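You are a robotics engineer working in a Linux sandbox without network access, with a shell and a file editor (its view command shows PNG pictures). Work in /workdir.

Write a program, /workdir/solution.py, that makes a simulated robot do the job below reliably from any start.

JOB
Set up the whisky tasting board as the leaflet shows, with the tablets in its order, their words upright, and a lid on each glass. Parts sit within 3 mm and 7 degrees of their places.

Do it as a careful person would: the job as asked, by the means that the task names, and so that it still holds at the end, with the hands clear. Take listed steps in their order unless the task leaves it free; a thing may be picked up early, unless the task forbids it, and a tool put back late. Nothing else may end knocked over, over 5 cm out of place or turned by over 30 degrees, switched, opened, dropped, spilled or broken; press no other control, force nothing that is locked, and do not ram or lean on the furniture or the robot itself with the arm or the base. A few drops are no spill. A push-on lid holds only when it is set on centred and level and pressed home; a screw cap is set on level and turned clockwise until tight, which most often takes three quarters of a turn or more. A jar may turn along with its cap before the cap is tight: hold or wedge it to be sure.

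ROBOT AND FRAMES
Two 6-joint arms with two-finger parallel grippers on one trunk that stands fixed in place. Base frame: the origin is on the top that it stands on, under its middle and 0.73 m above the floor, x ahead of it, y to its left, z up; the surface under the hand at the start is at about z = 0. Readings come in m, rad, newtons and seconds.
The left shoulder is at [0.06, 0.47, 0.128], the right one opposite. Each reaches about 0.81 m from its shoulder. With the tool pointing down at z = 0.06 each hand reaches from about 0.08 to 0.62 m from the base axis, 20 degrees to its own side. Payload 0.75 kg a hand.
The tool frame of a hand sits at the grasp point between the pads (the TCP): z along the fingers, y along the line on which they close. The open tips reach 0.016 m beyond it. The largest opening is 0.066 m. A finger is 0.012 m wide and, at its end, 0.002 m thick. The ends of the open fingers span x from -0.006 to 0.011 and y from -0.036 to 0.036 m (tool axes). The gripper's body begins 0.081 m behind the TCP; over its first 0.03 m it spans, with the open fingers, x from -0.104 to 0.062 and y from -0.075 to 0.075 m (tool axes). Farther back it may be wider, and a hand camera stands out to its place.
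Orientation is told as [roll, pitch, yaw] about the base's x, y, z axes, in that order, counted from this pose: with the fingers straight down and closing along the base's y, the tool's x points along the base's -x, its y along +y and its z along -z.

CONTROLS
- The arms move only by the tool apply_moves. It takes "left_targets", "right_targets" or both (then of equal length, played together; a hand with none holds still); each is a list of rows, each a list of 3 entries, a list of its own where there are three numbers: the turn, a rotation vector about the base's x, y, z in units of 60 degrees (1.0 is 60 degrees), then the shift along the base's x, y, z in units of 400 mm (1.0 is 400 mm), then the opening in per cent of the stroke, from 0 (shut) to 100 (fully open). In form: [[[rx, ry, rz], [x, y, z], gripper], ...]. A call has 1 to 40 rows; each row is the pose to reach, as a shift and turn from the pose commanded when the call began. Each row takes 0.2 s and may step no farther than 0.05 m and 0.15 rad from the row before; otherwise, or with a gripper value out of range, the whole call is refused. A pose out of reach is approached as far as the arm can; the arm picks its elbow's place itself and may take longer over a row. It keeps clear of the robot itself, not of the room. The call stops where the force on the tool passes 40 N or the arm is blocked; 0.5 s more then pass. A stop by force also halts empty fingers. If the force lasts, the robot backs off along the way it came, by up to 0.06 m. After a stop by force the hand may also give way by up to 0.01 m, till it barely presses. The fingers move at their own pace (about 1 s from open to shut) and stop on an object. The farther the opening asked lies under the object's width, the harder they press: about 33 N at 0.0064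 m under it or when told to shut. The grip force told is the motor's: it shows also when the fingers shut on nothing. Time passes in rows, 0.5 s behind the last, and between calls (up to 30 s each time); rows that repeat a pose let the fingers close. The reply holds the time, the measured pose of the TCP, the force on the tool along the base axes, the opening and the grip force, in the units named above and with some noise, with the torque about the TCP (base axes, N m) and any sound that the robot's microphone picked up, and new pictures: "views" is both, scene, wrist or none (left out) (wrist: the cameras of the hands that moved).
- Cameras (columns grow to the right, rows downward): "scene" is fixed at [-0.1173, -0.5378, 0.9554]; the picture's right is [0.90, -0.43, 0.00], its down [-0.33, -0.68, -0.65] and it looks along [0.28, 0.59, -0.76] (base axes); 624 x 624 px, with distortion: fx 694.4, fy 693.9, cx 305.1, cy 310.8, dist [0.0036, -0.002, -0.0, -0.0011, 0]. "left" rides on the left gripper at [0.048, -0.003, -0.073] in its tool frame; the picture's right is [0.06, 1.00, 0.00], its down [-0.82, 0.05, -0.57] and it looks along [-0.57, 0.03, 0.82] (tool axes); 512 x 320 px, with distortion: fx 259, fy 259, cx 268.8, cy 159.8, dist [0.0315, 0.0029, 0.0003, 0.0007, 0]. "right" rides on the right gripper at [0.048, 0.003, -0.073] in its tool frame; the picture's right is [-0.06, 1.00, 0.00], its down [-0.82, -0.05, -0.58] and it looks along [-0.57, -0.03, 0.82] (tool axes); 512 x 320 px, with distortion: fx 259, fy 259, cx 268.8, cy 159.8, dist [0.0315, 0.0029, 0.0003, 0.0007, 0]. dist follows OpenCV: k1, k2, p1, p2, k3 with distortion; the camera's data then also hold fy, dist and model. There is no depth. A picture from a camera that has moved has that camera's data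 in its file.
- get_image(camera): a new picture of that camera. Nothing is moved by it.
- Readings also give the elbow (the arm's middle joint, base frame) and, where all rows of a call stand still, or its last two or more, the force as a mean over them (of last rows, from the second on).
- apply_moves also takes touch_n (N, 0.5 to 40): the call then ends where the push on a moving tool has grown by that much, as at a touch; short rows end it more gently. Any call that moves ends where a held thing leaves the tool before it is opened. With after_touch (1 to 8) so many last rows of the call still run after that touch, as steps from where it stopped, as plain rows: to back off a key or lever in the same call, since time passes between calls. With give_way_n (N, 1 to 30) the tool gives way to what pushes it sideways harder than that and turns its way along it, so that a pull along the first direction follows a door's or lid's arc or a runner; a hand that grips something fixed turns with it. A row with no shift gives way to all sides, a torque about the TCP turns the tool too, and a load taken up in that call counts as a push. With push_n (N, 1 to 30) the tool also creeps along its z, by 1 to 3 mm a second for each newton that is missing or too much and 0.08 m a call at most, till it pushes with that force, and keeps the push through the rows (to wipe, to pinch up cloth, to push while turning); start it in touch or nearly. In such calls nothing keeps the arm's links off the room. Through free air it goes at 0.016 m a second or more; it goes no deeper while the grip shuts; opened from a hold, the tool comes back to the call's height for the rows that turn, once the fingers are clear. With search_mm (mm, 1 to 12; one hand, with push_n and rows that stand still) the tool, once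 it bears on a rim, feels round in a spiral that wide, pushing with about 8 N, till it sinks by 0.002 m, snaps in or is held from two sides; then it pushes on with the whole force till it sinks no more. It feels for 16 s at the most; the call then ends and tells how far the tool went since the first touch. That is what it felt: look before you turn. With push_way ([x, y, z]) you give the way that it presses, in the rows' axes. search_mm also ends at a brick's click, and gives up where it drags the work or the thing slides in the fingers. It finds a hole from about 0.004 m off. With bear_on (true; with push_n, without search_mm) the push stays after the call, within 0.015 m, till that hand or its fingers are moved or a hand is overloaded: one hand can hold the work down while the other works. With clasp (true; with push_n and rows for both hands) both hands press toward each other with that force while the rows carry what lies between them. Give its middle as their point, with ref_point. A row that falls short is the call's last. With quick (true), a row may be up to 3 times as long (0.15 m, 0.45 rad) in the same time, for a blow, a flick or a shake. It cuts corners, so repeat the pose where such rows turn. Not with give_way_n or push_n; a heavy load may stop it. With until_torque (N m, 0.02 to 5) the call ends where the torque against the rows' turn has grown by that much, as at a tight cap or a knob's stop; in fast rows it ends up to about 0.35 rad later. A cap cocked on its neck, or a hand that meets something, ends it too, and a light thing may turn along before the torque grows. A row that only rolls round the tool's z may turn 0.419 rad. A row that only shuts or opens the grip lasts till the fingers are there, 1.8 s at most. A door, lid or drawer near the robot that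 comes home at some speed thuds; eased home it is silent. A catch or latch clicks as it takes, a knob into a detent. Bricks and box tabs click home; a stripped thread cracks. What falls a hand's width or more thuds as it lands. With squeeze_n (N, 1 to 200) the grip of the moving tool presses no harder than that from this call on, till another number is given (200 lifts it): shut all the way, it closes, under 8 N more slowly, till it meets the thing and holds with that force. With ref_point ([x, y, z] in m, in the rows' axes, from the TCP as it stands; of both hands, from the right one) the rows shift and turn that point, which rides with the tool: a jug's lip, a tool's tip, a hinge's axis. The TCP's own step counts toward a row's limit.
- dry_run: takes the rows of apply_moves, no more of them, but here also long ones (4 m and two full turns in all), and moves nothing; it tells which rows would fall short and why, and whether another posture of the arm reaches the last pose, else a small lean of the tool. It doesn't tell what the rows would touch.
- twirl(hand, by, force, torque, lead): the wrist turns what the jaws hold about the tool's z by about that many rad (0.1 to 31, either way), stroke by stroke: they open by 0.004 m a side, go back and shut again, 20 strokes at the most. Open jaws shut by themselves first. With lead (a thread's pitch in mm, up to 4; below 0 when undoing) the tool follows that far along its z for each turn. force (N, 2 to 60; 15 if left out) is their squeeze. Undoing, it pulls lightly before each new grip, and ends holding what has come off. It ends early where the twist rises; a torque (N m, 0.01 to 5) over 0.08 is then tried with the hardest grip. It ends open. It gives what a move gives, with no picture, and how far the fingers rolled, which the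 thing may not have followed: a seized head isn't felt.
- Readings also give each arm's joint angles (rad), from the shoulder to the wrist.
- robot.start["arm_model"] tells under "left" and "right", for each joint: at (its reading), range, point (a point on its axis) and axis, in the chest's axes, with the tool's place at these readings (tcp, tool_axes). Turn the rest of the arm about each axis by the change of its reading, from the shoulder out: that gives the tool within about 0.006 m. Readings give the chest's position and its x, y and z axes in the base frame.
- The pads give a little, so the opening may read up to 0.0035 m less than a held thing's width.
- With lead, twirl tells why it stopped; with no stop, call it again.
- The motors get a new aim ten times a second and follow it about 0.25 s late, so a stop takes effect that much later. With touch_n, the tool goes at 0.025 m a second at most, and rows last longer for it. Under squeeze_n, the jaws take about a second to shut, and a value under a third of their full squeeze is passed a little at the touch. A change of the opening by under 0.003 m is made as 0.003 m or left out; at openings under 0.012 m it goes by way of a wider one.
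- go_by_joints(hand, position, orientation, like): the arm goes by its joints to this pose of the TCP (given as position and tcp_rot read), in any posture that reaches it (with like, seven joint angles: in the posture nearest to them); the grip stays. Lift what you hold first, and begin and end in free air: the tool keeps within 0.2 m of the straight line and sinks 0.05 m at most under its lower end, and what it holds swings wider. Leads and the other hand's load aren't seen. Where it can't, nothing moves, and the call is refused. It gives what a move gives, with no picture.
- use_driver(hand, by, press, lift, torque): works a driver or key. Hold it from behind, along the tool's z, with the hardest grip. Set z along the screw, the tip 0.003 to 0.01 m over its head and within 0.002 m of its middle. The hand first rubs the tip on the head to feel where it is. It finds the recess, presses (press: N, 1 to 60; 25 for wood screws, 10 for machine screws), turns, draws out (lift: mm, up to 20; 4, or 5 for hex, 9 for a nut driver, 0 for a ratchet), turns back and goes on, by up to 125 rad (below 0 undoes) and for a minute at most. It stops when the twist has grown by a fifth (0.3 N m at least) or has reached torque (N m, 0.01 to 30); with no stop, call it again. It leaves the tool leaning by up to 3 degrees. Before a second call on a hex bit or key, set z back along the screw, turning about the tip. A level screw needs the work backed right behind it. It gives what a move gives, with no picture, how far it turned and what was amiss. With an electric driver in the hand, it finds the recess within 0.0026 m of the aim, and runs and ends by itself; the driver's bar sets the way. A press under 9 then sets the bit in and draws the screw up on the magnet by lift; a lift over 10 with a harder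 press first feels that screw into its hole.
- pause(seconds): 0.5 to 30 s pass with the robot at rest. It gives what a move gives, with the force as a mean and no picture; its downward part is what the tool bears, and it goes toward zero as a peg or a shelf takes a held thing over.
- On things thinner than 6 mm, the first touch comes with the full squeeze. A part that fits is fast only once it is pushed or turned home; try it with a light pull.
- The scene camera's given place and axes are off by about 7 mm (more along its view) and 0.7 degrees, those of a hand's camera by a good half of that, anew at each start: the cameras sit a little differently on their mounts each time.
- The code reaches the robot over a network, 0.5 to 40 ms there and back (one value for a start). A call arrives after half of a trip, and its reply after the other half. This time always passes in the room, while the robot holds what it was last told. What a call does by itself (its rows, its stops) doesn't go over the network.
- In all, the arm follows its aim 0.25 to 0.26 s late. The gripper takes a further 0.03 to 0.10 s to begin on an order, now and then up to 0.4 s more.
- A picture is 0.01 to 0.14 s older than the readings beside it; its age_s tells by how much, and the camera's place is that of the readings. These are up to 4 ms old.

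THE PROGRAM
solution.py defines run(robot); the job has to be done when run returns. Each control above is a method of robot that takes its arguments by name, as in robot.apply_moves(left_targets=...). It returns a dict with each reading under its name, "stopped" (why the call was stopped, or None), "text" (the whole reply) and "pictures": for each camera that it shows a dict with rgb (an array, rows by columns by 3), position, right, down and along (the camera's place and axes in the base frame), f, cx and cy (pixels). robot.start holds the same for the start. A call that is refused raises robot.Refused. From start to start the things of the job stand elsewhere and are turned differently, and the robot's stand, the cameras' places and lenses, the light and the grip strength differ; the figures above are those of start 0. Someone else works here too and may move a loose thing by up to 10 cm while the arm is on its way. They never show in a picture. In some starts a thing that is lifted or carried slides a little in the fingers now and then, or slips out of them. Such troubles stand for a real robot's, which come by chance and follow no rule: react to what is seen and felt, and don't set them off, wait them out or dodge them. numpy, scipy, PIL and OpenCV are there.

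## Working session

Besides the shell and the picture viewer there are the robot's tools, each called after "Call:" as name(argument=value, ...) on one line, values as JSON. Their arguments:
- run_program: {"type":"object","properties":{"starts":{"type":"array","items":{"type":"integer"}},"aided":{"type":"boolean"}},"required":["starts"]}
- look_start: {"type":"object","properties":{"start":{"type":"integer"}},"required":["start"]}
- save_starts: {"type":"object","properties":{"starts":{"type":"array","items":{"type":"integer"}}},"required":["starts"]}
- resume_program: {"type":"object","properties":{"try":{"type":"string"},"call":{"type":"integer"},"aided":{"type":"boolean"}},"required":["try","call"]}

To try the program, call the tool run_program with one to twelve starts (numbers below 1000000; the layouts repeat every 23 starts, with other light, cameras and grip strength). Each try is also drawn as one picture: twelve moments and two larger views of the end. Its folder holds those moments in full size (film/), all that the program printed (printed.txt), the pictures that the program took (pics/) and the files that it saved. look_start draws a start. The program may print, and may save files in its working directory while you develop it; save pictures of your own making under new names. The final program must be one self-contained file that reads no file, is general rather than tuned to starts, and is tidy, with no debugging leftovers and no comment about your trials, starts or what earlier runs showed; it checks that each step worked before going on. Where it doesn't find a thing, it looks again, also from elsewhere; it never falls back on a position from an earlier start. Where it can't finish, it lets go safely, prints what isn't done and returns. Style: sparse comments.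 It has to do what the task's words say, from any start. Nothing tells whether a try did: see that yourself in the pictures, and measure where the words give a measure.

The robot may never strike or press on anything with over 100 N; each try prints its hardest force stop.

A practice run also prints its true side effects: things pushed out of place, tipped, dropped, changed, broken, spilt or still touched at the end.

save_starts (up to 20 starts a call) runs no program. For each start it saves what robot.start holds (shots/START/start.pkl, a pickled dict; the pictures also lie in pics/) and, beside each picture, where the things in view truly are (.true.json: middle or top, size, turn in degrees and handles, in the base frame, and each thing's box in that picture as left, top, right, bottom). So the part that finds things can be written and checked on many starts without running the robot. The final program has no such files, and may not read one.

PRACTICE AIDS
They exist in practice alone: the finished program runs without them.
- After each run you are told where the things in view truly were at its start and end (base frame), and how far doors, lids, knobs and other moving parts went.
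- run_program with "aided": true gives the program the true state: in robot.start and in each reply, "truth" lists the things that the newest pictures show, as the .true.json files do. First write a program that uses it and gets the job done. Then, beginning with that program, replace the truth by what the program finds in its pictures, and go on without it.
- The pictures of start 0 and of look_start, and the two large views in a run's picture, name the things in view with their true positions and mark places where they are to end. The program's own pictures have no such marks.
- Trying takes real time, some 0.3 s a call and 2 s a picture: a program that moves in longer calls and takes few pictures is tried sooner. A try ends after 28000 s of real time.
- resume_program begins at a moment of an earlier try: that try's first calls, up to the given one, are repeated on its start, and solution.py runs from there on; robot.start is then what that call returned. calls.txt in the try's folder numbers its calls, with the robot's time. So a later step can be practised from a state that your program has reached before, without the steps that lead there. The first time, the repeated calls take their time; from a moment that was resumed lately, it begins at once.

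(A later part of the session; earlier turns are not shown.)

View /workdir/tmp/a.png

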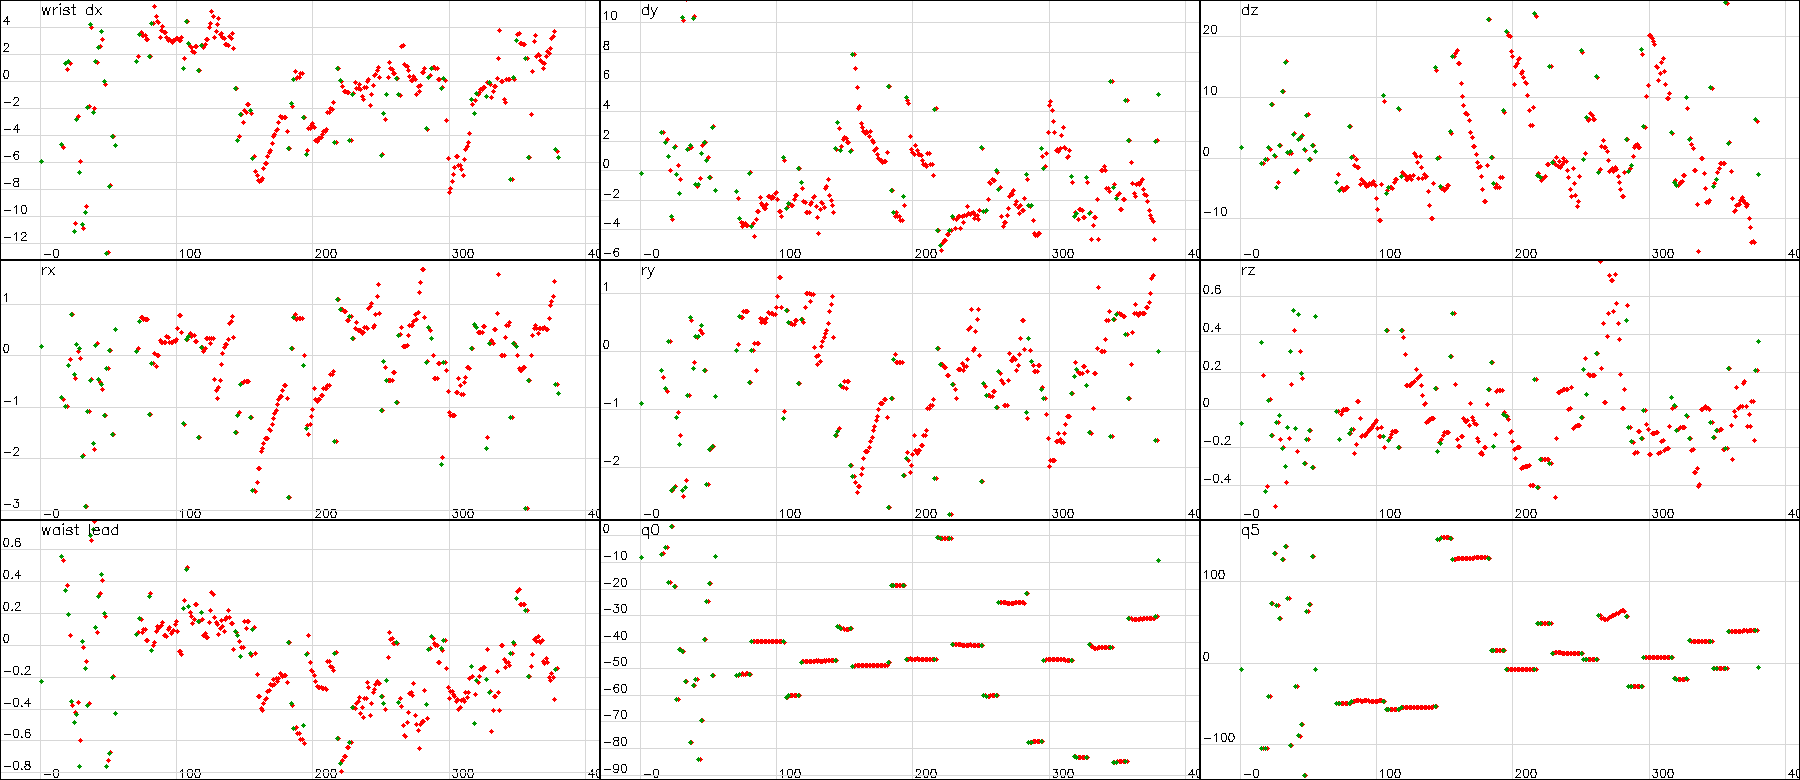

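```bash
cd /workdir && wc -l src/*.py dev/*.py && cat src/a_geom.py src/b_arm.py
```

```text
  101 src/a_geom.py
  169 src/b_arm.py
  157 src/c_space.py
  257 src/d_view.py
  131 src/e_shapes.py
  141 src/f_calib.py
  192 src/g_scene.py
  101 src/h_motion.py
   69 src/i_plan.py
  160 src/j_work.py
   18 dev/build.py
   14 dev/fake.py
   22 dev/joints.py
   55 dev/lib.py
   13 dev/show.py
   43 dev/wrap.py
 1643 total
"""Sets up the whisky tasting board: tablets, glasses, lids and jug, in the leaflet's order."""
import copy
from collections import namedtuple
from itertools import permutations

import cv2
import numpy as np
from scipy.interpolate import BSpline, make_interp_spline
from scipy.optimize import least_squares
from scipy.spatial.transform import Rotation

MM = 1e-3
DEG = np.pi / 180
X, Y, Z = np.eye(3)
TOOL_DOWN = np.diag([-1.0, 1.0, -1.0])


class Trouble(Exception):
    """A step did not work out."""


# ---------------------------------------------------------------- geometry

def turn(axis, angle):
    angle = np.asarray(angle, float)
    i, j = (axis + 1) % 3, (axis + 2) % 3
    R = np.zeros(angle.shape + (3, 3))
    R[..., axis, axis] = 1
    R[..., i, i] = R[..., j, j] = np.cos(angle)
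    R[..., j, i] = np.sin(angle)
    R[..., i, j] = -np.sin(angle)
    return R


def frame(R=np.eye(3), p=np.zeros(3)):
    R, p = np.asarray(R, float), np.asarray(p, float)
    T = np.zeros(np.broadcast_shapes(R.shape[:-2], p.shape[:-1]) + (4, 4))
    T[..., :3, :3], T[..., :3, 3], T[..., 3, 3] = R, p, 1
    return T


def shift(p):
    return frame(p=p)


def upright(x, y, z=0.0, yaw=0.0):
    return frame(turn(2, yaw), [x, y, z])


def twist(v):
    """Pose from a rotation vector and a shift."""
    return frame(Rotation.from_rotvec(v[..., :3]).as_matrix(), v[..., 3:])


def untwist(T):
    return np.concatenate([Rotation.from_matrix(T[..., :3, :3]).as_rotvec(), T[..., :3, 3]], -1)


inverse = np.linalg.inv
norm = np.linalg.norm


def carry(T, points):
    return points @ np.swapaxes(T[..., :3, :3], -1, -2) + T[..., None, :3, 3]


def unit(v):
    return v / (norm(v, axis=-1, keepdims=True) + 1e-12)


def wrap(angle):
    return (angle + np.pi) % (2 * np.pi) - np.pi


def yaw_of(T):
    return np.arctan2(T[1, 0], T[0, 0])


def tilt_of(T):
    return np.arccos(np.clip(T[2, 2], -1, 1))


def gap(A, B):
    return norm(A[:2, 3] - B[:2, 3])


def tool_pose(state):
    """A state is x, y, z, yaw, pitch and roll of the tool."""
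    s = np.asarray(state, float)
    return frame(turn(2, s[..., 3]) @ turn(1, s[..., 4]) @ turn(0, s[..., 5]) @ TOOL_DOWN, s[..., :3])


def circle(radius, z, count=48):
    a = np.arange(count) * 2 * np.pi / count
    return np.stack([radius * np.cos(a), radius * np.sin(a), np.full(count, float(z))], 1)


def grid(*axes):
    return np.stack(np.meshgrid(*axes, indexing="ij"), -1).reshape(-1, len(axes))


# ---------------------------------------------------------------- the arms

KINK = 0.196
WRIST_TO_TOOL = np.array([[0.0, 0, 1], [0, 1, 0], [-1, 0, 0]])
JOINT_LOW = np.array([-170, -95, 30, -150, 12, -165]) * DEG
JOINT_HIGH = np.array([170, 66, 170, 150, 121, 165]) * DEG
FULL_OPENING = 66 * MM
DEAD_BAND = np.array([0.13, 0.9, 0.4, 0.2, 0.25, 0.2]) * DEG
SAG = np.array([0, -0.65, 0, 0, -0.5, 0]) * DEG


class Arm:
    """Kinematics and motion of one arm. Poses are true ones: the readings plus the calibration."""

    def __init__(self, robot, name):
        self.robot, self.name = robot, name
        model = robot.start["arm_model"][name]
        points = np.array(model["point"] + [model["tcp"]])
        self.shoulder = points[1] + robot.start["chest position"]
        self.upper, self.fore, self.hand = (norm(points[a] - points[b]) for a, b in ((1, 3), (3, 5), (5, 7)))
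        self.seat, self.offsets = np.eye(4), np.zeros(6)
        self.opening = FULL_OPENING
        foot = upright(*self.shoulder[:2])
        self.base = [Solid(foot, 0, 0.02, 0.105), Solid(foot, 0, 0.15, 0.072)]
        self.read(robot.start)
        self.command = self.forward(self.joints)
        picture = robot.start["pictures"][name]
        self.given_mount = inverse(self.command) @ camera_pose(picture)
        self.mount = self.given_mount

    def links(self, q):
        waist = turn(2, q[..., 0])
        elbow = self.shoulder + self.upper * (waist @ turn(1, q[..., 1] + KINK))[..., 2]
        corner = self.shoulder + self.upper * np.cos(KINK) * (waist @ turn(1, q[..., 1]))[..., 2]
        return corner, elbow, waist @ turn(1, q[..., 1] + q[..., 2] - np.pi / 2)

    def forward(self, q):
        _, elbow, fore = self.links(q)
        R = fore @ turn(0, q[..., 3]) @ turn(1, q[..., 4]) @ turn(0, q[..., 5]) @ WRIST_TO_TOOL
        return frame(R, elbow + self.fore * fore[..., 0] + self.hand * R[..., 2])

    def solve(self, T):
        d = T[..., :3, 3] - self.hand * T[..., :3, 2] - self.shoulder
        a, b, c = self.upper, self.fore, norm(d, axis=-1)
        q = np.zeros(d.shape[:-1] + (6,))
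        q[..., 0] = np.arctan2(d[..., 1], d[..., 0])
        lift = np.arccos(np.clip((a * a + c * c - b * b) / (2 * a * c), -1, 1))
        q[..., 1] = np.arccos(d[..., 2] / c) - lift - KINK
        q[..., 2] = np.pi + KINK - np.arccos(np.clip((a * a + b * b - c * c) / (2 * a * b), -1, 1))
        R = np.swapaxes(self.links(q)[2], -1, -2) @ T[..., :3, :3] @ WRIST_TO_TOOL.T
        q[..., 3] = np.arctan2(R[..., 1, 0], -R[..., 2, 0])
        q[..., 4] = np.arccos(np.clip(R[..., 0, 0], -1, 1))
        q[..., 5] = np.arctan2(R[..., 0, 1], R[..., 0, 2])
        return q

    def read(self, reply):
        roll, pitch, yaw = reply[self.name + "_tcp_rot"]
        self.joints = self.solve(tool_pose([*reply[self.name + "_position"], yaw, pitch, roll]))
        self.width = reply[self.name + "_gripper_width"]
        self.force = np.array(reply[self.name + "_contact_force"])

    def true_pose(self, joints):
        return self.seat @ self.forward(joints + self.offsets)

    def joints_for(self, T):
        return self.solve(inverse(self.seat) @ T) - self.offsets

    def true_links(self, joints):
        """The shoulder, the back corner of the upper arm, the elbow and the wrist."""
        corner, elbow, fore = self.links(joints + self.offsets)
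        spots = np.broadcast_arrays(self.shoulder, corner, elbow, elbow + self.fore * fore[..., 0])
        return carry(self.seat, np.stack(spots, -2))

    @property
    def pose(self):
        return self.true_pose(self.joints)

    @property
    def state(self):
        return self.state_of(self.pose)

    def state_of(self, T):
        R = T[..., :3, :3] @ TOOL_DOWN
        q = self.solve(T)
        yaw = np.arctan2(R[..., 1, 0], R[..., 0, 0])
        natural = q[..., 0] - q[..., 5]
        angles = [natural + wrap(yaw - natural), -np.arcsin(R[..., 2, 0]), np.arctan2(R[..., 2, 1], R[..., 2, 2])]
        return np.concatenate([T[..., :3, 3], np.stack(angles, -1)], -1)

    def send(self, commands, **options):
        """Plays commanded poses as rows; returns why the call was stopped, if it was."""
        steps, last = [], self.command
        for T in commands:
            rotation, move = Rotation.from_matrix(T[:3, :3] @ last[:3, :3].T).as_rotvec(), T[:3, 3] - last[:3, 3]
            count = int(max(norm(rotation) / 0.14, norm(move) / 0.045)) + 1
            for k in np.arange(1, count + 1) / count:
                steps.append(frame(Rotation.from_rotvec(rotation * k).as_matrix() @ last[:3, :3], last[:3, 3] + move * k))
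            last = T
        for first in range(0, len(steps), 40):
            part = np.array(steps[first:first + 40])
            turns = Rotation.from_matrix(part[:, :3, :3] @ self.command[:3, :3].T).as_rotvec() / (60 * DEG)
            shifts = (part[:, :3, 3] - self.command[:3, 3]) / 0.4
            grip = float(np.clip(100 * self.opening / FULL_OPENING, 0, 100))
            rows = [[r.round(7).tolist(), s.round(7).tolist(), grip] for r, s in zip(turns, shifts)]
            self.reply = reply = self.robot.apply_moves(**{self.name + "_targets": rows}, **options)
            self.read(reply)
            if reply["stopped"]:
                note("STOPPED", self.name, reply["stopped"])
                self.command = self.forward(self.joints)
                return reply["stopped"]
            self.command = part[-1]
        return None

    def glide(self, poses, **options):
        """Passes through true poses, leading each joint by what its weight and friction hold back."""
        path = self.joints_for(np.array(poses))
        last, lead, commands = self.joints, self.solve(self.command) - self.joints, []
        for q in path:
            move = np.clip((q - last) / (0.25 * DEG), -1, 1)
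            wanted = SAG + DEAD_BAND * np.sign(move)
            lead = lead + 0.7 * abs(move) * (wanted - lead)
            commands.append(self.forward(q + lead))
            last = q
        return self.send(commands, **options)

    def follow(self, states, room, pace):
        """Follows a way, slowly at its ends and where there is little room."""
        changes = np.diff(states, axis=0)
        steps = norm(changes * STRIDE, axis=1)
        done = np.cumsum(steps) - steps / 2
        speed = np.minimum(np.clip(room[1:], 8 * MM, pace), 4 * MM + 0.45 * np.minimum(done, steps.sum() - done))
        rows = np.r_[0, np.cumsum(np.maximum(steps / speed, norm(changes[:, 3:], axis=1) / 0.12) + 1e-6)]
        at = np.linspace(0, rows[-1], int(rows[-1]) + 2)[1:]
        return self.glide(tool_pose(np.stack([np.interp(at, rows, column) for column in states.T], 1)))

    def nudge(self, move, point, rotation=np.zeros(3), **options):
        """Adds a small shift, and a turn about a point, to the commanded pose."""
        wanted = shift(point + move) @ twist(np.r_[rotation, 0, 0, 0]) @ shift(-point) @ self.pose
        return self.send([self.forward(self.solve(self.command) + self.joints_for(wanted) - self.joints)], **options)

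    def slide(self, goal, step=5 * MM, **options):
        """Goes straight to a pose nearby."""
        start = self.pose
        rotation, move = Rotation.from_matrix(goal[:3, :3] @ start[:3, :3].T).as_rotvec(), goal[:3, 3] - start[:3, 3]
        count = int(max(norm(move) / step, norm(rotation) / 0.05)) + 1
        shares = np.arange(1, count + 1)[:, None] / count
        turns = Rotation.from_rotvec(rotation * shares).as_matrix()
        return self.glide(frame(turns @ start[:3, :3], start[:3, 3] + move * shares), **options)

    def grip(self, opening, **options):
        self.opening = opening
        return self.send([self.command], **options)

    def look(self):
        self.send([self.command], views="wrist")
        return View(self, self.reply["pictures"][self.name])

    def solids(self):
        """What the other arm has to keep clear of."""
        shoulder, corner, elbow, wrist = self.true_links(self.joints)
        hand = Solid(self.pose @ shift([-0.025, 0, 0]), -0.16, 0.02, 0.06, (0.03, 0.02))
        return self.base + [rod(shoulder, corner, 0.05), rod(elbow, wrist, 0.05), hand]


def camera_pose(picture):
    axes = np.array([picture["right"], picture["down"], picture["along"]]).T
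    return frame(Rotation.from_matrix(axes).as_matrix(), picture["position"])
```

```bash
cd /workdir && cat src/c_space.py src/d_view.py
```

```text
# ---------------------------------------------------------------- free space

class Solid:
    """A box with rounded upright edges; without flat sides it is a cylinder."""

    def __init__(self, pose, low, high, radius=0.0, half=(0.0, 0.0)):
        self.pose, self.low, self.high, self.radius, self.half = pose, low, high, radius, half
        self.back = inverse(pose).astype(np.float32)
        ends = [(-h - radius, h + radius) for h in half]
        corners = carry(pose, grid(*ends, (low, high)))
        self.bounds = corners.min(0), corners.max(0)

    def moved(self, T):
        return Solid(T @ self.pose, self.low, self.high, self.radius, self.half)

    def distance(self, points):
        x, y, z = self.back[:3, :3] @ points.T + self.back[:3, 3:]
        x, y = abs(x) - self.half[0], abs(y) - self.half[1]
        side = np.sqrt(np.maximum(x, 0) ** 2 + np.maximum(y, 0) ** 2) + np.minimum(np.maximum(x, y), 0) - self.radius
        end = np.maximum(self.low - z, z - self.high)
        return np.sqrt(np.maximum(side, 0) ** 2 + np.maximum(end, 0) ** 2) + np.minimum(np.maximum(side, end), 0)


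def block(low, high):
    low, high = np.array(low, float), np.array(high, float)
    middle = (low + high) / 2
    return Solid(upright(*middle[:2]), low[2], high[2], half=(high - middle)[:2])


def rod(a, b, radius):
    z = unit(b - a)
    x = unit(np.cross(z, X if abs(z[0]) < 0.9 else Y))
    return Solid(frame(np.stack([x, np.cross(z, x), z], 1), a), -radius, norm(b - a) + radius, radius)


def beads(first, last, count):
    """A row of balls, each as x, y, z and radius, from millimetres."""
    return np.linspace(first, last, count) * MM


FINGER_BALLS = np.vstack([
    beads((0, 1, 13, 2.8), (-22, 8, -48, 8), 7),
    beads((7, 1, 13, 2.8), (24, 24, -58, 12), 8),
    beads((26, 10, -64, 13), (-16, 18, -68, 15), 3),
])
BODY_BALLS = np.vstack([
    beads((12, -58, -97, 19), (12, 58, -97, 19), 6),
    beads((-14, -58, -97, 19), (-14, 58, -97, 19), 6),
    beads((48, -5, -76, 17), (48, 5, -88, 17), 2),
    beads((-50, 0, -112, 26), (-85, -6, -108, 28), 2),
    beads((-85, 6, -108, 28), (-85, 0, -135, 28), 2),
    beads((0, 0, -125, 40), (0, 0, -186, 42), 3),
])
LINK_SHARES = np.array([[0.5, 0.5, 0, 0], [0, 1, 0, 0]] + [[0, 0, 1 - k, k] for k in (0, 0.2, 0.4, 0.6, 0.8)])
LINK_RADII = np.array([35, 60, 40, 38, 38, 42, 42]) * MM
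REACH_OUT = 50 * MM


def hand_balls(opening):
    finger = FINGER_BALLS + [0, opening / 2, 0, 0]
    return np.vstack([finger, finger * [1, -1, 1, 1], BODY_BALLS])


def ball_gaps(solids, centres, radii):
    """The free distance round each set of balls, up to REACH_OUT."""
    points = centres.reshape(-1, 3).astype(np.float32)
    radii = np.broadcast_to(radii, centres.shape[:-1]).ravel().astype(np.float32)
    gaps = np.full(len(points), REACH_OUT, np.float32)
    reach = radii + np.float32(REACH_OUT)
    low, high = np.ascontiguousarray(points.T - reach), np.ascontiguousarray(points.T + reach)
    for solid in solids:
        (x0, y0, z0), (x1, y1, z1) = np.float32(solid.bounds)
        near = np.flatnonzero((low[2] < z1) & (low[0] < x1) & (low[1] < y1) & (high[0] > x0) & (high[1] > y0) & (high[2] > z0))
        if len(near):
            gaps[near] = np.minimum(gaps[near], solid.distance(points[near]) - radii[near])
    return gaps.reshape(centres.shape[:-1]).min(-1)


class Space:
    """Where one arm may be, with a given opening and load, among the given solids."""

    def __init__(self, arm, solids, opening, load=None):
        self.arm, self.solids = arm, solids
        self.balls = hand_balls(opening) if load is None else np.vstack([hand_balls(opening), load])

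    def room(self, states):
        """Clearance of each state; it is negative where the joints can't reach."""
        states = np.asarray(states, float)
        flat = states.reshape(-1, 6)
        arm, T = self.arm, tool_pose(flat)
        q = arm.joints_for(T)
        q[:, 5] = q[:, 0] - flat[:, 3] + wrap(q[:, 5] - q[:, 0] + flat[:, 3])
        slack = np.minimum(q - JOINT_LOW, JOINT_HIGH - q).min(-1) - 2 * DEG
        room = np.minimum(slack * 0.3 + 8 * MM, REACH_OUT)
        room[slack < 0] = slack[slack < 0] * 0.3 - 20 * MM
        ok = slack >= 0
        if ok.any():
            hand = ball_gaps(self.solids + arm.base, carry(T[ok], self.balls[:, :3]), self.balls[:, 3])
            links = ball_gaps(self.solids, LINK_SHARES @ arm.true_links(q[ok]), LINK_RADII)
            room[ok] = np.minimum(room[ok], np.minimum(hand, links))
        return room.reshape(states.shape[:-1])

    def polar(self, states):
        d = states[..., :2] - self.arm.shoulder[:2]
        return np.concatenate([np.stack([norm(d, axis=-1), np.arctan2(d[..., 1], d[..., 0])], -1), states[..., 2:]], -1)

    def unpolar(self, s):
        xy = self.arm.shoulder[:2] + s[..., :1] * np.stack([np.cos(s[..., 1]), np.sin(s[..., 1])], -1)
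        return np.concatenate([xy, s[..., 2:]], -1)

    def route(self, start, goal, cruise=0.0, steady=False):
        """A smooth way between two states as (states, clearances), or None.

        It keeps the tool above cruise where it can; if steady, the pitch changes no more than it must.
        """
        rng = np.random.default_rng(0)
        a, b = self.polar(start), self.polar(goal)
        ends = self.room([start, goal])
        far = norm(goal[:3] - start[:3])
        share = np.array([0, 0, 0.15, 0.5, 0.85, 1, 1])[:, None]
        mean = a + share * (b - a)
        mean[1:-1, 2] = np.maximum(mean[1:-1, 2], min(max(a[2], b[2], cruise), min(a[2], b[2]) + far))
        spread = np.array([0.03, 0.08, 0.05, 0.2, 0.03 if steady else 0.15, 0]) * np.array([0, 0.5, 1, 1.3, 1, 0.5, 0])[:, None]
        count = int(np.clip(20 + far / 0.015 + abs(b[3] - a[3]) / 0.2, 24, 56))
        best = np.inf, None, None
        for attempt in range(14):
            scale = np.array([0.3, 0.6, 1.0, 1.6])[np.arange(48) % 4, None, None] * (0.5 if best[1] is not None else 1)
            knots = mean + spread * scale * rng.normal(size=(48, 7, 6))
            knots[0] = mean
            ways = self.unpolar(spline(count) @ knots)
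            room = self.room(ways)
            steps = norm(np.diff(ways, axis=1) * STRIDE, axis=-1)
            out = [norm((ways - end) * STRIDE, axis=-1) for end in (start, goal)]
            needed = np.minimum(np.minimum(ends[0] - 1.5 * MM + 0.08 * out[0], ends[1] - 1.5 * MM + 0.08 * out[1]), 10 * MM)
            wanted = np.minimum(np.minimum(ends[0] + 0.5 * out[0], ends[1] + 0.5 * out[1]), 35 * MM)
            level = np.minimum(cruise, np.minimum(*(end[2] + 2 * norm(ways[..., :2] - end[:2], axis=-1) for end in (start, goal))))
            lack = np.maximum(needed - room, 0).max(1)
            cost = (steps.sum(1) + 40 * np.maximum(wanted - room, 0).mean(1) + 5 * np.maximum(wanted - room, 0).max(1)
                    + 10 * np.maximum(level - ways[..., 2], 0).mean(1) + (lack > 0) * (2 + 50 * lack))
            i = cost.argmin()
            mean = knots[i]
            if lack[i] == 0:
                gain, best = best[0] - cost[i], (cost[i], ways[i], room[i])
                if gain < 0.02 or cost[i] < 1.1 * steps[i].sum():
                    break
        return None if best[1] is None else best[1:]


STRIDE = np.array([1, 1, 1, 0.08, 0.15, 0.15])


def spline(count, knots=7):
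    """Weights that turn knots into a smooth line from the first to the last."""
    ticks = np.r_[0, 0, np.linspace(0, 1, knots - 1), 1, 1]
    return BSpline(ticks, np.eye(knots), 2)(np.linspace(0, 1, count))


# ---------------------------------------------------------------- pictures

STEP, FALL, RISE, DARK_LINE, ANY_LINE = range(5)
FINGER_OUTLINE = np.array([[20.3, 29.0, -45], [8.7, 0.2, 15.6], [-1.15, -0.2, 14.5], [-23.3, 6.0, -45]]) * MM


def sample(image, uv):
    flat = uv.astype(np.float32).reshape(uv.shape[0], -1, 2)
    values = cv2.remap(image, flat, None, cv2.INTER_LINEAR, borderMode=cv2.BORDER_REPLICATE)
    return values.reshape(uv.shape[:-1] + image.shape[2:])


def blur(image, sigma):
    return cv2.GaussianBlur(image, (0, 0), sigma)


def finger_outlines(width):
    return [(FINGER_OUTLINE + [0, width / 2, 0]) * [1, side, 1] for side in (1, -1)]


def contrast(change, colour):
    """Strength of a change of colour; one of hue counts more than one of light."""
    level = norm(colour, axis=-1) + 25
    light = (change * colour).sum(-1) / (level - 24.9)
    return np.sqrt(0.6 * light ** 2 + 6 * np.maximum((change ** 2).sum(-1) - light ** 2, 0)) / level


class View:
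    """A picture of a hand camera with the readings that go with it."""

    def __init__(self, arm, picture):
        self.arm, self.joints, self.width = arm, arm.joints, arm.width
        self.image = blur(picture["rgb"].astype(np.float32), 0.7)
        self.focal = np.array([picture["f"], picture.get("fy", picture["f"])], np.float32)
        self.centre = np.array([picture["cx"], picture["cy"]], np.float32)
        self.lens = np.float32(picture["dist"])
        self.size = np.array(self.image.shape[1::-1])
        self.place()

    def place(self):
        """Takes over the arm's present calibration."""
        self.tool = self.arm.true_pose(self.joints)
        self.pose = self.tool @ self.arm.mount
        self.free, self.maps = np.ones(self.image.shape[:2], np.uint8), {}
        for outline in finger_outlines(self.width):
            self.hide(carry(self.tool, outline), 4)

    def hide(self, points, margin):
        """Leaves out the part of the picture that a convex thing covers."""
        points = carry(inverse(self.pose), points)
        points = points[points[:, 2] > 8 * MM]
        if len(points) > 2:
            hull = cv2.convexHull(np.clip(self.pixels(points), -4000, 4000).astype(np.int32))
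            cv2.fillConvexPoly(self.free, hull, 0)
            cv2.polylines(self.free, [hull], True, 0, 2 * margin)

    def pixels(self, points):
        """Where points given in the camera's frame show."""
        z = np.maximum(points[..., 2], 1e-3)
        x, y = points[..., 0] / z, points[..., 1] / z
        k1, k2, p1, p2, _ = self.lens
        rr = np.minimum(x * x + y * y, 3)
        gain = 1 + rr * (k1 + rr * k2) + 2 * (p1 * y + p2 * x)
        return np.stack([x * gain + p2 * rr, y * gain + p1 * rr], -1) * self.focal + self.centre

    def project(self, points):
        return self.pixels(carry(inverse(self.pose), points))

    def shows(self, uv):
        inside = (uv[..., 0] > 2) & (uv[..., 1] > 2) & (uv[..., 0] < self.size[0] - 3) & (uv[..., 1] < self.size[1] - 3)
        u, v = (np.where(inside, uv[..., i] + 0.5, 0).astype(np.int32) for i in (0, 1))
        return inside & (self.free[v, u] > 0)

    def edges_near(self, uv, normals, kinds, scale, spread):
        """How far along each normal the nearest fitting edge lies, and how clear it is."""
        half = np.where(kinds >= DARK_LINE, np.clip(1.1 * MM * scale, 1.5, 6), 0.5)[:, None, None]
        ticks = np.arange(-2.5 * spread - 1.5, 2.5 * spread + 1.6, 0.5)
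        spots = uv[:, None] + normals[:, None] * ticks[:, None]
        along = normals[:, None, ::-1] * [1, -1]

        def strip(across):
            return sum(sample(self.image, spots + normals[:, None] * across + along * k) for k in (-1, 0, 1)) / 3

        before, after = strip(-half), strip(half)
        colour = (before + after).mean(1, keepdims=True) / 2
        fall = (before - after)[..., 0] / (colour[..., 0] + 15)
        kind = kinds[:, None]
        strength = np.select([kind == FALL, kind == RISE], [fall, -fall], contrast(before - after, colour))
        if (kinds >= DARK_LINE).any():
            middle = (strip(-half / 3) + strip(half / 3)).mean(-1) / 2
            level = colour.mean(-1) + 15
            dip, uneven = ((before + after).mean(-1) / 2 - middle) / level, 0.3 * abs((before - after).mean(-1)) / level
            strength = np.select([kind == DARK_LINE, kind == ANY_LINE], [(dip - uneven) / 2, (abs(dip) - uneven) / 2], strength)
        low, mid, high = strength[:, :-2], strength[:, 1:-1], strength[:, 2:]
        peaks = (mid >= low) & (mid > high) & (mid > 0.015)
        merit = peaks * np.sqrt(np.clip(mid, 0, 0.2)) * np.exp(-0.5 * (ticks[1:-1] / spread / 1.5) ** 2)
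        pick = np.arange(len(uv)), merit.argmax(1)
        low, mid, high = low[pick], mid[pick], high[pick]
        offsets = ticks[1:-1][pick[1]] + 0.25 * (low - high) / np.minimum(low - 2 * mid + high, -1e-6)
        return offsets * peaks[pick], peaks[pick] * np.clip(mid / 0.06, 0, 1)

    def edge_map(self, lines, tolerance):
        """For eight directions, how clear an edge or a dark line there is near each pixel."""
        if (lines, tolerance) not in self.maps:
            image = self.image
            if lines:
                grey = image.mean(-1)
                xx, xy, yy = (cv2.Sobel(grey, -1, a, 2 - a) / 4 for a in (2, 1, 0))
                strength = np.maximum(np.sqrt((xx - yy) ** 2 + 4 * xy ** 2) - 0.5 * np.maximum(-xx - yy, 0) * 4, 0)
                strength *= (xx + yy > 0) / (blur(grey, 2) + 15) / 0.1
            else:
                dx, dy = cv2.Sobel(image, -1, 1, 0) / 8, cv2.Sobel(image, -1, 0, 1) / 8
                xx, yy = contrast(dx, image) ** 2, contrast(dy, image) ** 2
                xy = (contrast(dx + dy, image) ** 2 - xx - yy) / 2
                xx, xy, yy = blur(xx, 0.8), blur(xy, 0.8), blur(yy, 0.8)
                strength = ((xx - yy) ** 2 + 4 * xy ** 2) ** 0.25 / 0.08
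            strength = np.clip(strength * 1.15 - 0.15, 0, 1) * self.free
            double = np.arctan2(2 * xy, xx - yy)
            disc = cv2.getStructuringElement(cv2.MORPH_ELLIPSE, (2 * tolerance + 1,) * 2)
            layers = []
            for k in range(8):
                layer = strength * np.clip(2.5 * np.cos(double - k * np.pi / 4) - 1.2, 0, 1)
                layer = blur(cv2.dilate(layer, disc), 0.6 * tolerance)
                layers.append(255 * layer * (1 - 0.7 * blur(layer, 4 + 2 * tolerance)))
            self.maps[lines, tolerance] = np.array(layers).astype(np.uint8)
        return self.maps[lines, tolerance]


# ---------------------------------------------------------------- outlines and their fit

class Outline:
    """The edges that a shape shows from a given eye point."""

    def __init__(self):
        self.creases, self.flanks, self.tubes = np.zeros((0, 15)), np.zeros((0, 5)), np.zeros((0, 8))

    def sweep(self, corners, origins, outward, up, kind=STEP, inner=False):
        """Adds the creases of an anticlockwise profile at each station; inner ones show within the silhouette too."""
        corners = np.array(corners, float) * MM
        sides = unit(np.diff(corners, axis=0))[:, ::-1] * [1, -1]
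        axes = np.stack(np.broadcast_arrays(outward, up, origins)[:2], 1)
        for corner, first, second in zip(corners[1:-1], sides, sides[1:]):
            parts = [origins + corner @ axes, np.cross(axes[:, 0], axes[:, 1]), first @ axes, second @ axes]
            flags = [kind, inner, first[0] * second[1] > first[1] * second[0]]
            self.creases = np.vstack([self.creases, np.c_[np.hstack(parts), np.tile(flags, (len(axes), 1))]])
        return self

    def rims(self, corners, count=40, centre=(0, 0, 0), **options):
        return self.sweep(corners, np.tile(np.array(centre, float) * MM, (count, 1)), circle(1, 0, count), Z, **options)

    def straight(self, corners, first, last, outward, up, count, **options):
        origins = np.linspace(first, last, count) * MM
        return self.sweep(corners, origins, np.array(outward, float), np.array(up, float), **options)

    def flank(self, profile, count, kind=STEP):
        """Adds the sides of a turned body with this profile of radii and heights."""
        points, tangents = along_curve(np.array(profile, float) * MM, count)
        self.flanks = np.vstack([self.flanks, np.c_[points, tangents[:, 1], -tangents[:, 0], np.full(count, kind)]])
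        return self

    def tube(self, path, radius, count, kind=STEP):
        points, tangents = along_curve(np.array(path, float) * MM, count)
        self.tubes = np.vstack([self.tubes, np.c_[points, tangents, np.tile([radius * MM, kind], (count, 1))]])
        return self

    def seen_from(self, eye):
        """Points on the edges, the outward normals of their planes of sight, and their kinds."""
        points, tangents, first, second = (self.creases[:, k:k + 3] for k in (0, 3, 6, 9))
        rays = points - eye
        front = [(rays * normal).sum(1) < 0 for normal in (first, second)]
        planes = unit(np.cross(rays, tangents))
        outward = np.where((front[0] & front[1])[:, None], first, first + second)
        planes *= np.sign((planes * outward).sum(1, keepdims=True))
        keep = np.where(front[0] == front[1], front[0] * self.creases[:, 13], self.creases[:, 14]) > 0
        found = [np.c_[points, planes, self.creases[:, 12]][keep]]
        r, z, nr, nz, kinds = self.flanks.T
        cosine = (nr * r - nz * (eye[2] - z)) / (nr * np.hypot(eye[0], eye[1]) + 1e-12)
        centres, radii = self.tubes[:, :3], self.tubes[:, 6:7]
        across = unit(np.cross(centres - eye, self.tubes[:, 3:6]))
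        for side in (1, -1):
            angle = np.arctan2(eye[1], eye[0]) + side * np.arccos(np.clip(cosine, -1, 1))
            c, s = np.cos(angle), np.sin(angle)
            found.append(np.c_[r * c, r * s, z, nr * c, nr * s, nz, kinds][abs(cosine) < 0.95])
            found.append(np.c_[centres + side * radii * across, side * across, self.tubes[:, 7]][(radii[:, 0] > 0) | (side > 0)])
        found = np.vstack(found)
        return found[:, :3], found[:, 3:6], found[:, 6].astype(int)


def along_curve(corners, count):
    lengths = np.r_[0, np.cumsum(norm(np.diff(corners, axis=0), axis=1))]
    curve = make_interp_spline(lengths, corners, min(2, len(corners) - 1))
    at = (np.arange(count) + 0.5) / count * lengths[-1]
    return curve(at), unit(curve(at, 1))


Fit = namedtuple("Fit", "pose support count weight")


def fit(outline, pose, views, play, pivot=None, spreads=(4, 3, 2, 1.5, 1, 1), start=None, cameras=None):
    """Draws an outline onto the edges in the views.

    play is how far the pose may be off, in degrees and mm about the pivot. The result tells what share
    of the edge points found an edge, how many were in sight, and how well they fix the pose.
    """
    pivot = pose if pivot is None else pivot
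    local = inverse(pivot) @ pose
    prior = np.diag(1 / (np.array(play, float) * np.repeat([DEG, MM], 3)) ** 2)
    change = np.zeros(6) if start is None else untwist(inverse(pivot) @ start @ inverse(local))
    for spread in spreads:
        placed, rows = twist(change) @ local, [np.zeros((0, 8))]
        for view, camera in zip(views, cameras or [view.pose for view in views]):
            T = inverse(camera) @ pivot @ placed
            points, planes, kinds = outline.seen_from(inverse(T)[:3, 3])
            seen, facing = carry(T, points), planes @ T[:3, :3].T
            uv = view.pixels(seen)
            ok = view.shows(uv) & (seen[:, 2] > 15 * MM)
            if ok.any():
                scale = view.focal[0] / seen[ok, 2]
                offsets, clarity = view.edges_near(uv[ok], unit(facing[ok, :2]), kinds[ok], scale, spread)
                lever, push = carry(placed, points[ok]) - change[3:], planes[ok] @ placed[:3, :3].T
                gain = scale / norm(facing[ok, :2], axis=1)
                rows.append(np.c_[np.c_[np.cross(lever, push), push] * gain[:, None], offsets, clarity])
        rows = np.vstack(rows)
        slopes, offsets, clarity = rows[:, :6], rows[:, 6], rows[:, 7]
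        step = np.zeros(6)
        for width in np.array([2, 1.4, 1, 1, 1]) * spread * 0.6:
            trust = clarity / (1 + ((offsets - slopes @ step) / width) ** 2) ** 2 / (0.3 + 0.3 * spread) ** 2
            weight = slopes.T @ (slopes * trust[:, None])
            step = np.linalg.solve(weight + prior, slopes.T @ (trust * offsets) - prior @ change)
        change = change + step
    hits = np.minimum(2 * clarity, 1) * (abs(offsets - slopes @ step) < spreads[-1])
    return Fit(pivot @ twist(change) @ local, hits.sum() / max(len(hits), 1), len(hits), weight)


def match(outline, pose, moves, views, tolerance, most=70):
    """For each move of a pose, how well the outline lies on edges, and in how many views."""
    total, sight = np.zeros((2, len(moves)))
    for view in views:
        back = inverse(view.pose)
        T = back @ pose
        points, planes, kinds = outline.seen_from(inverse(T)[:3, 3])
        keep = np.flatnonzero(kinds != ANY_LINE)
        keep = keep[np.linspace(0, len(keep) - 1, min(most, len(keep))).astype(int)]
        if T[2, 3] < 0.02 or (abs(view.pixels(carry(T, points)) - view.size / 2) > view.size / 2 + 60).any(1).all():
            continue
        facing = planes[keep] @ T[:3, :3].T
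        layer = np.rint(np.arctan2(facing[:, 1], facing[:, 0]) / (np.pi / 8)).astype(int) % 8
        uv = view.pixels(carry(np.float32(back @ moves @ pose), np.float32(points[keep])))
        ok = view.shows(uv)
        u, v = (np.where(ok, uv[..., i] + 0.5, 0).astype(np.int32) for i in (0, 1))
        for lines in set(kinds[keep] == DARK_LINE):
            values = view.edge_map(bool(lines), tolerance)[layer, v, u] * (ok & ((kinds[keep] == DARK_LINE) == lines))
            total += values.mean(1) / 255
        sight += ok.mean(1)
    return total, sight
```

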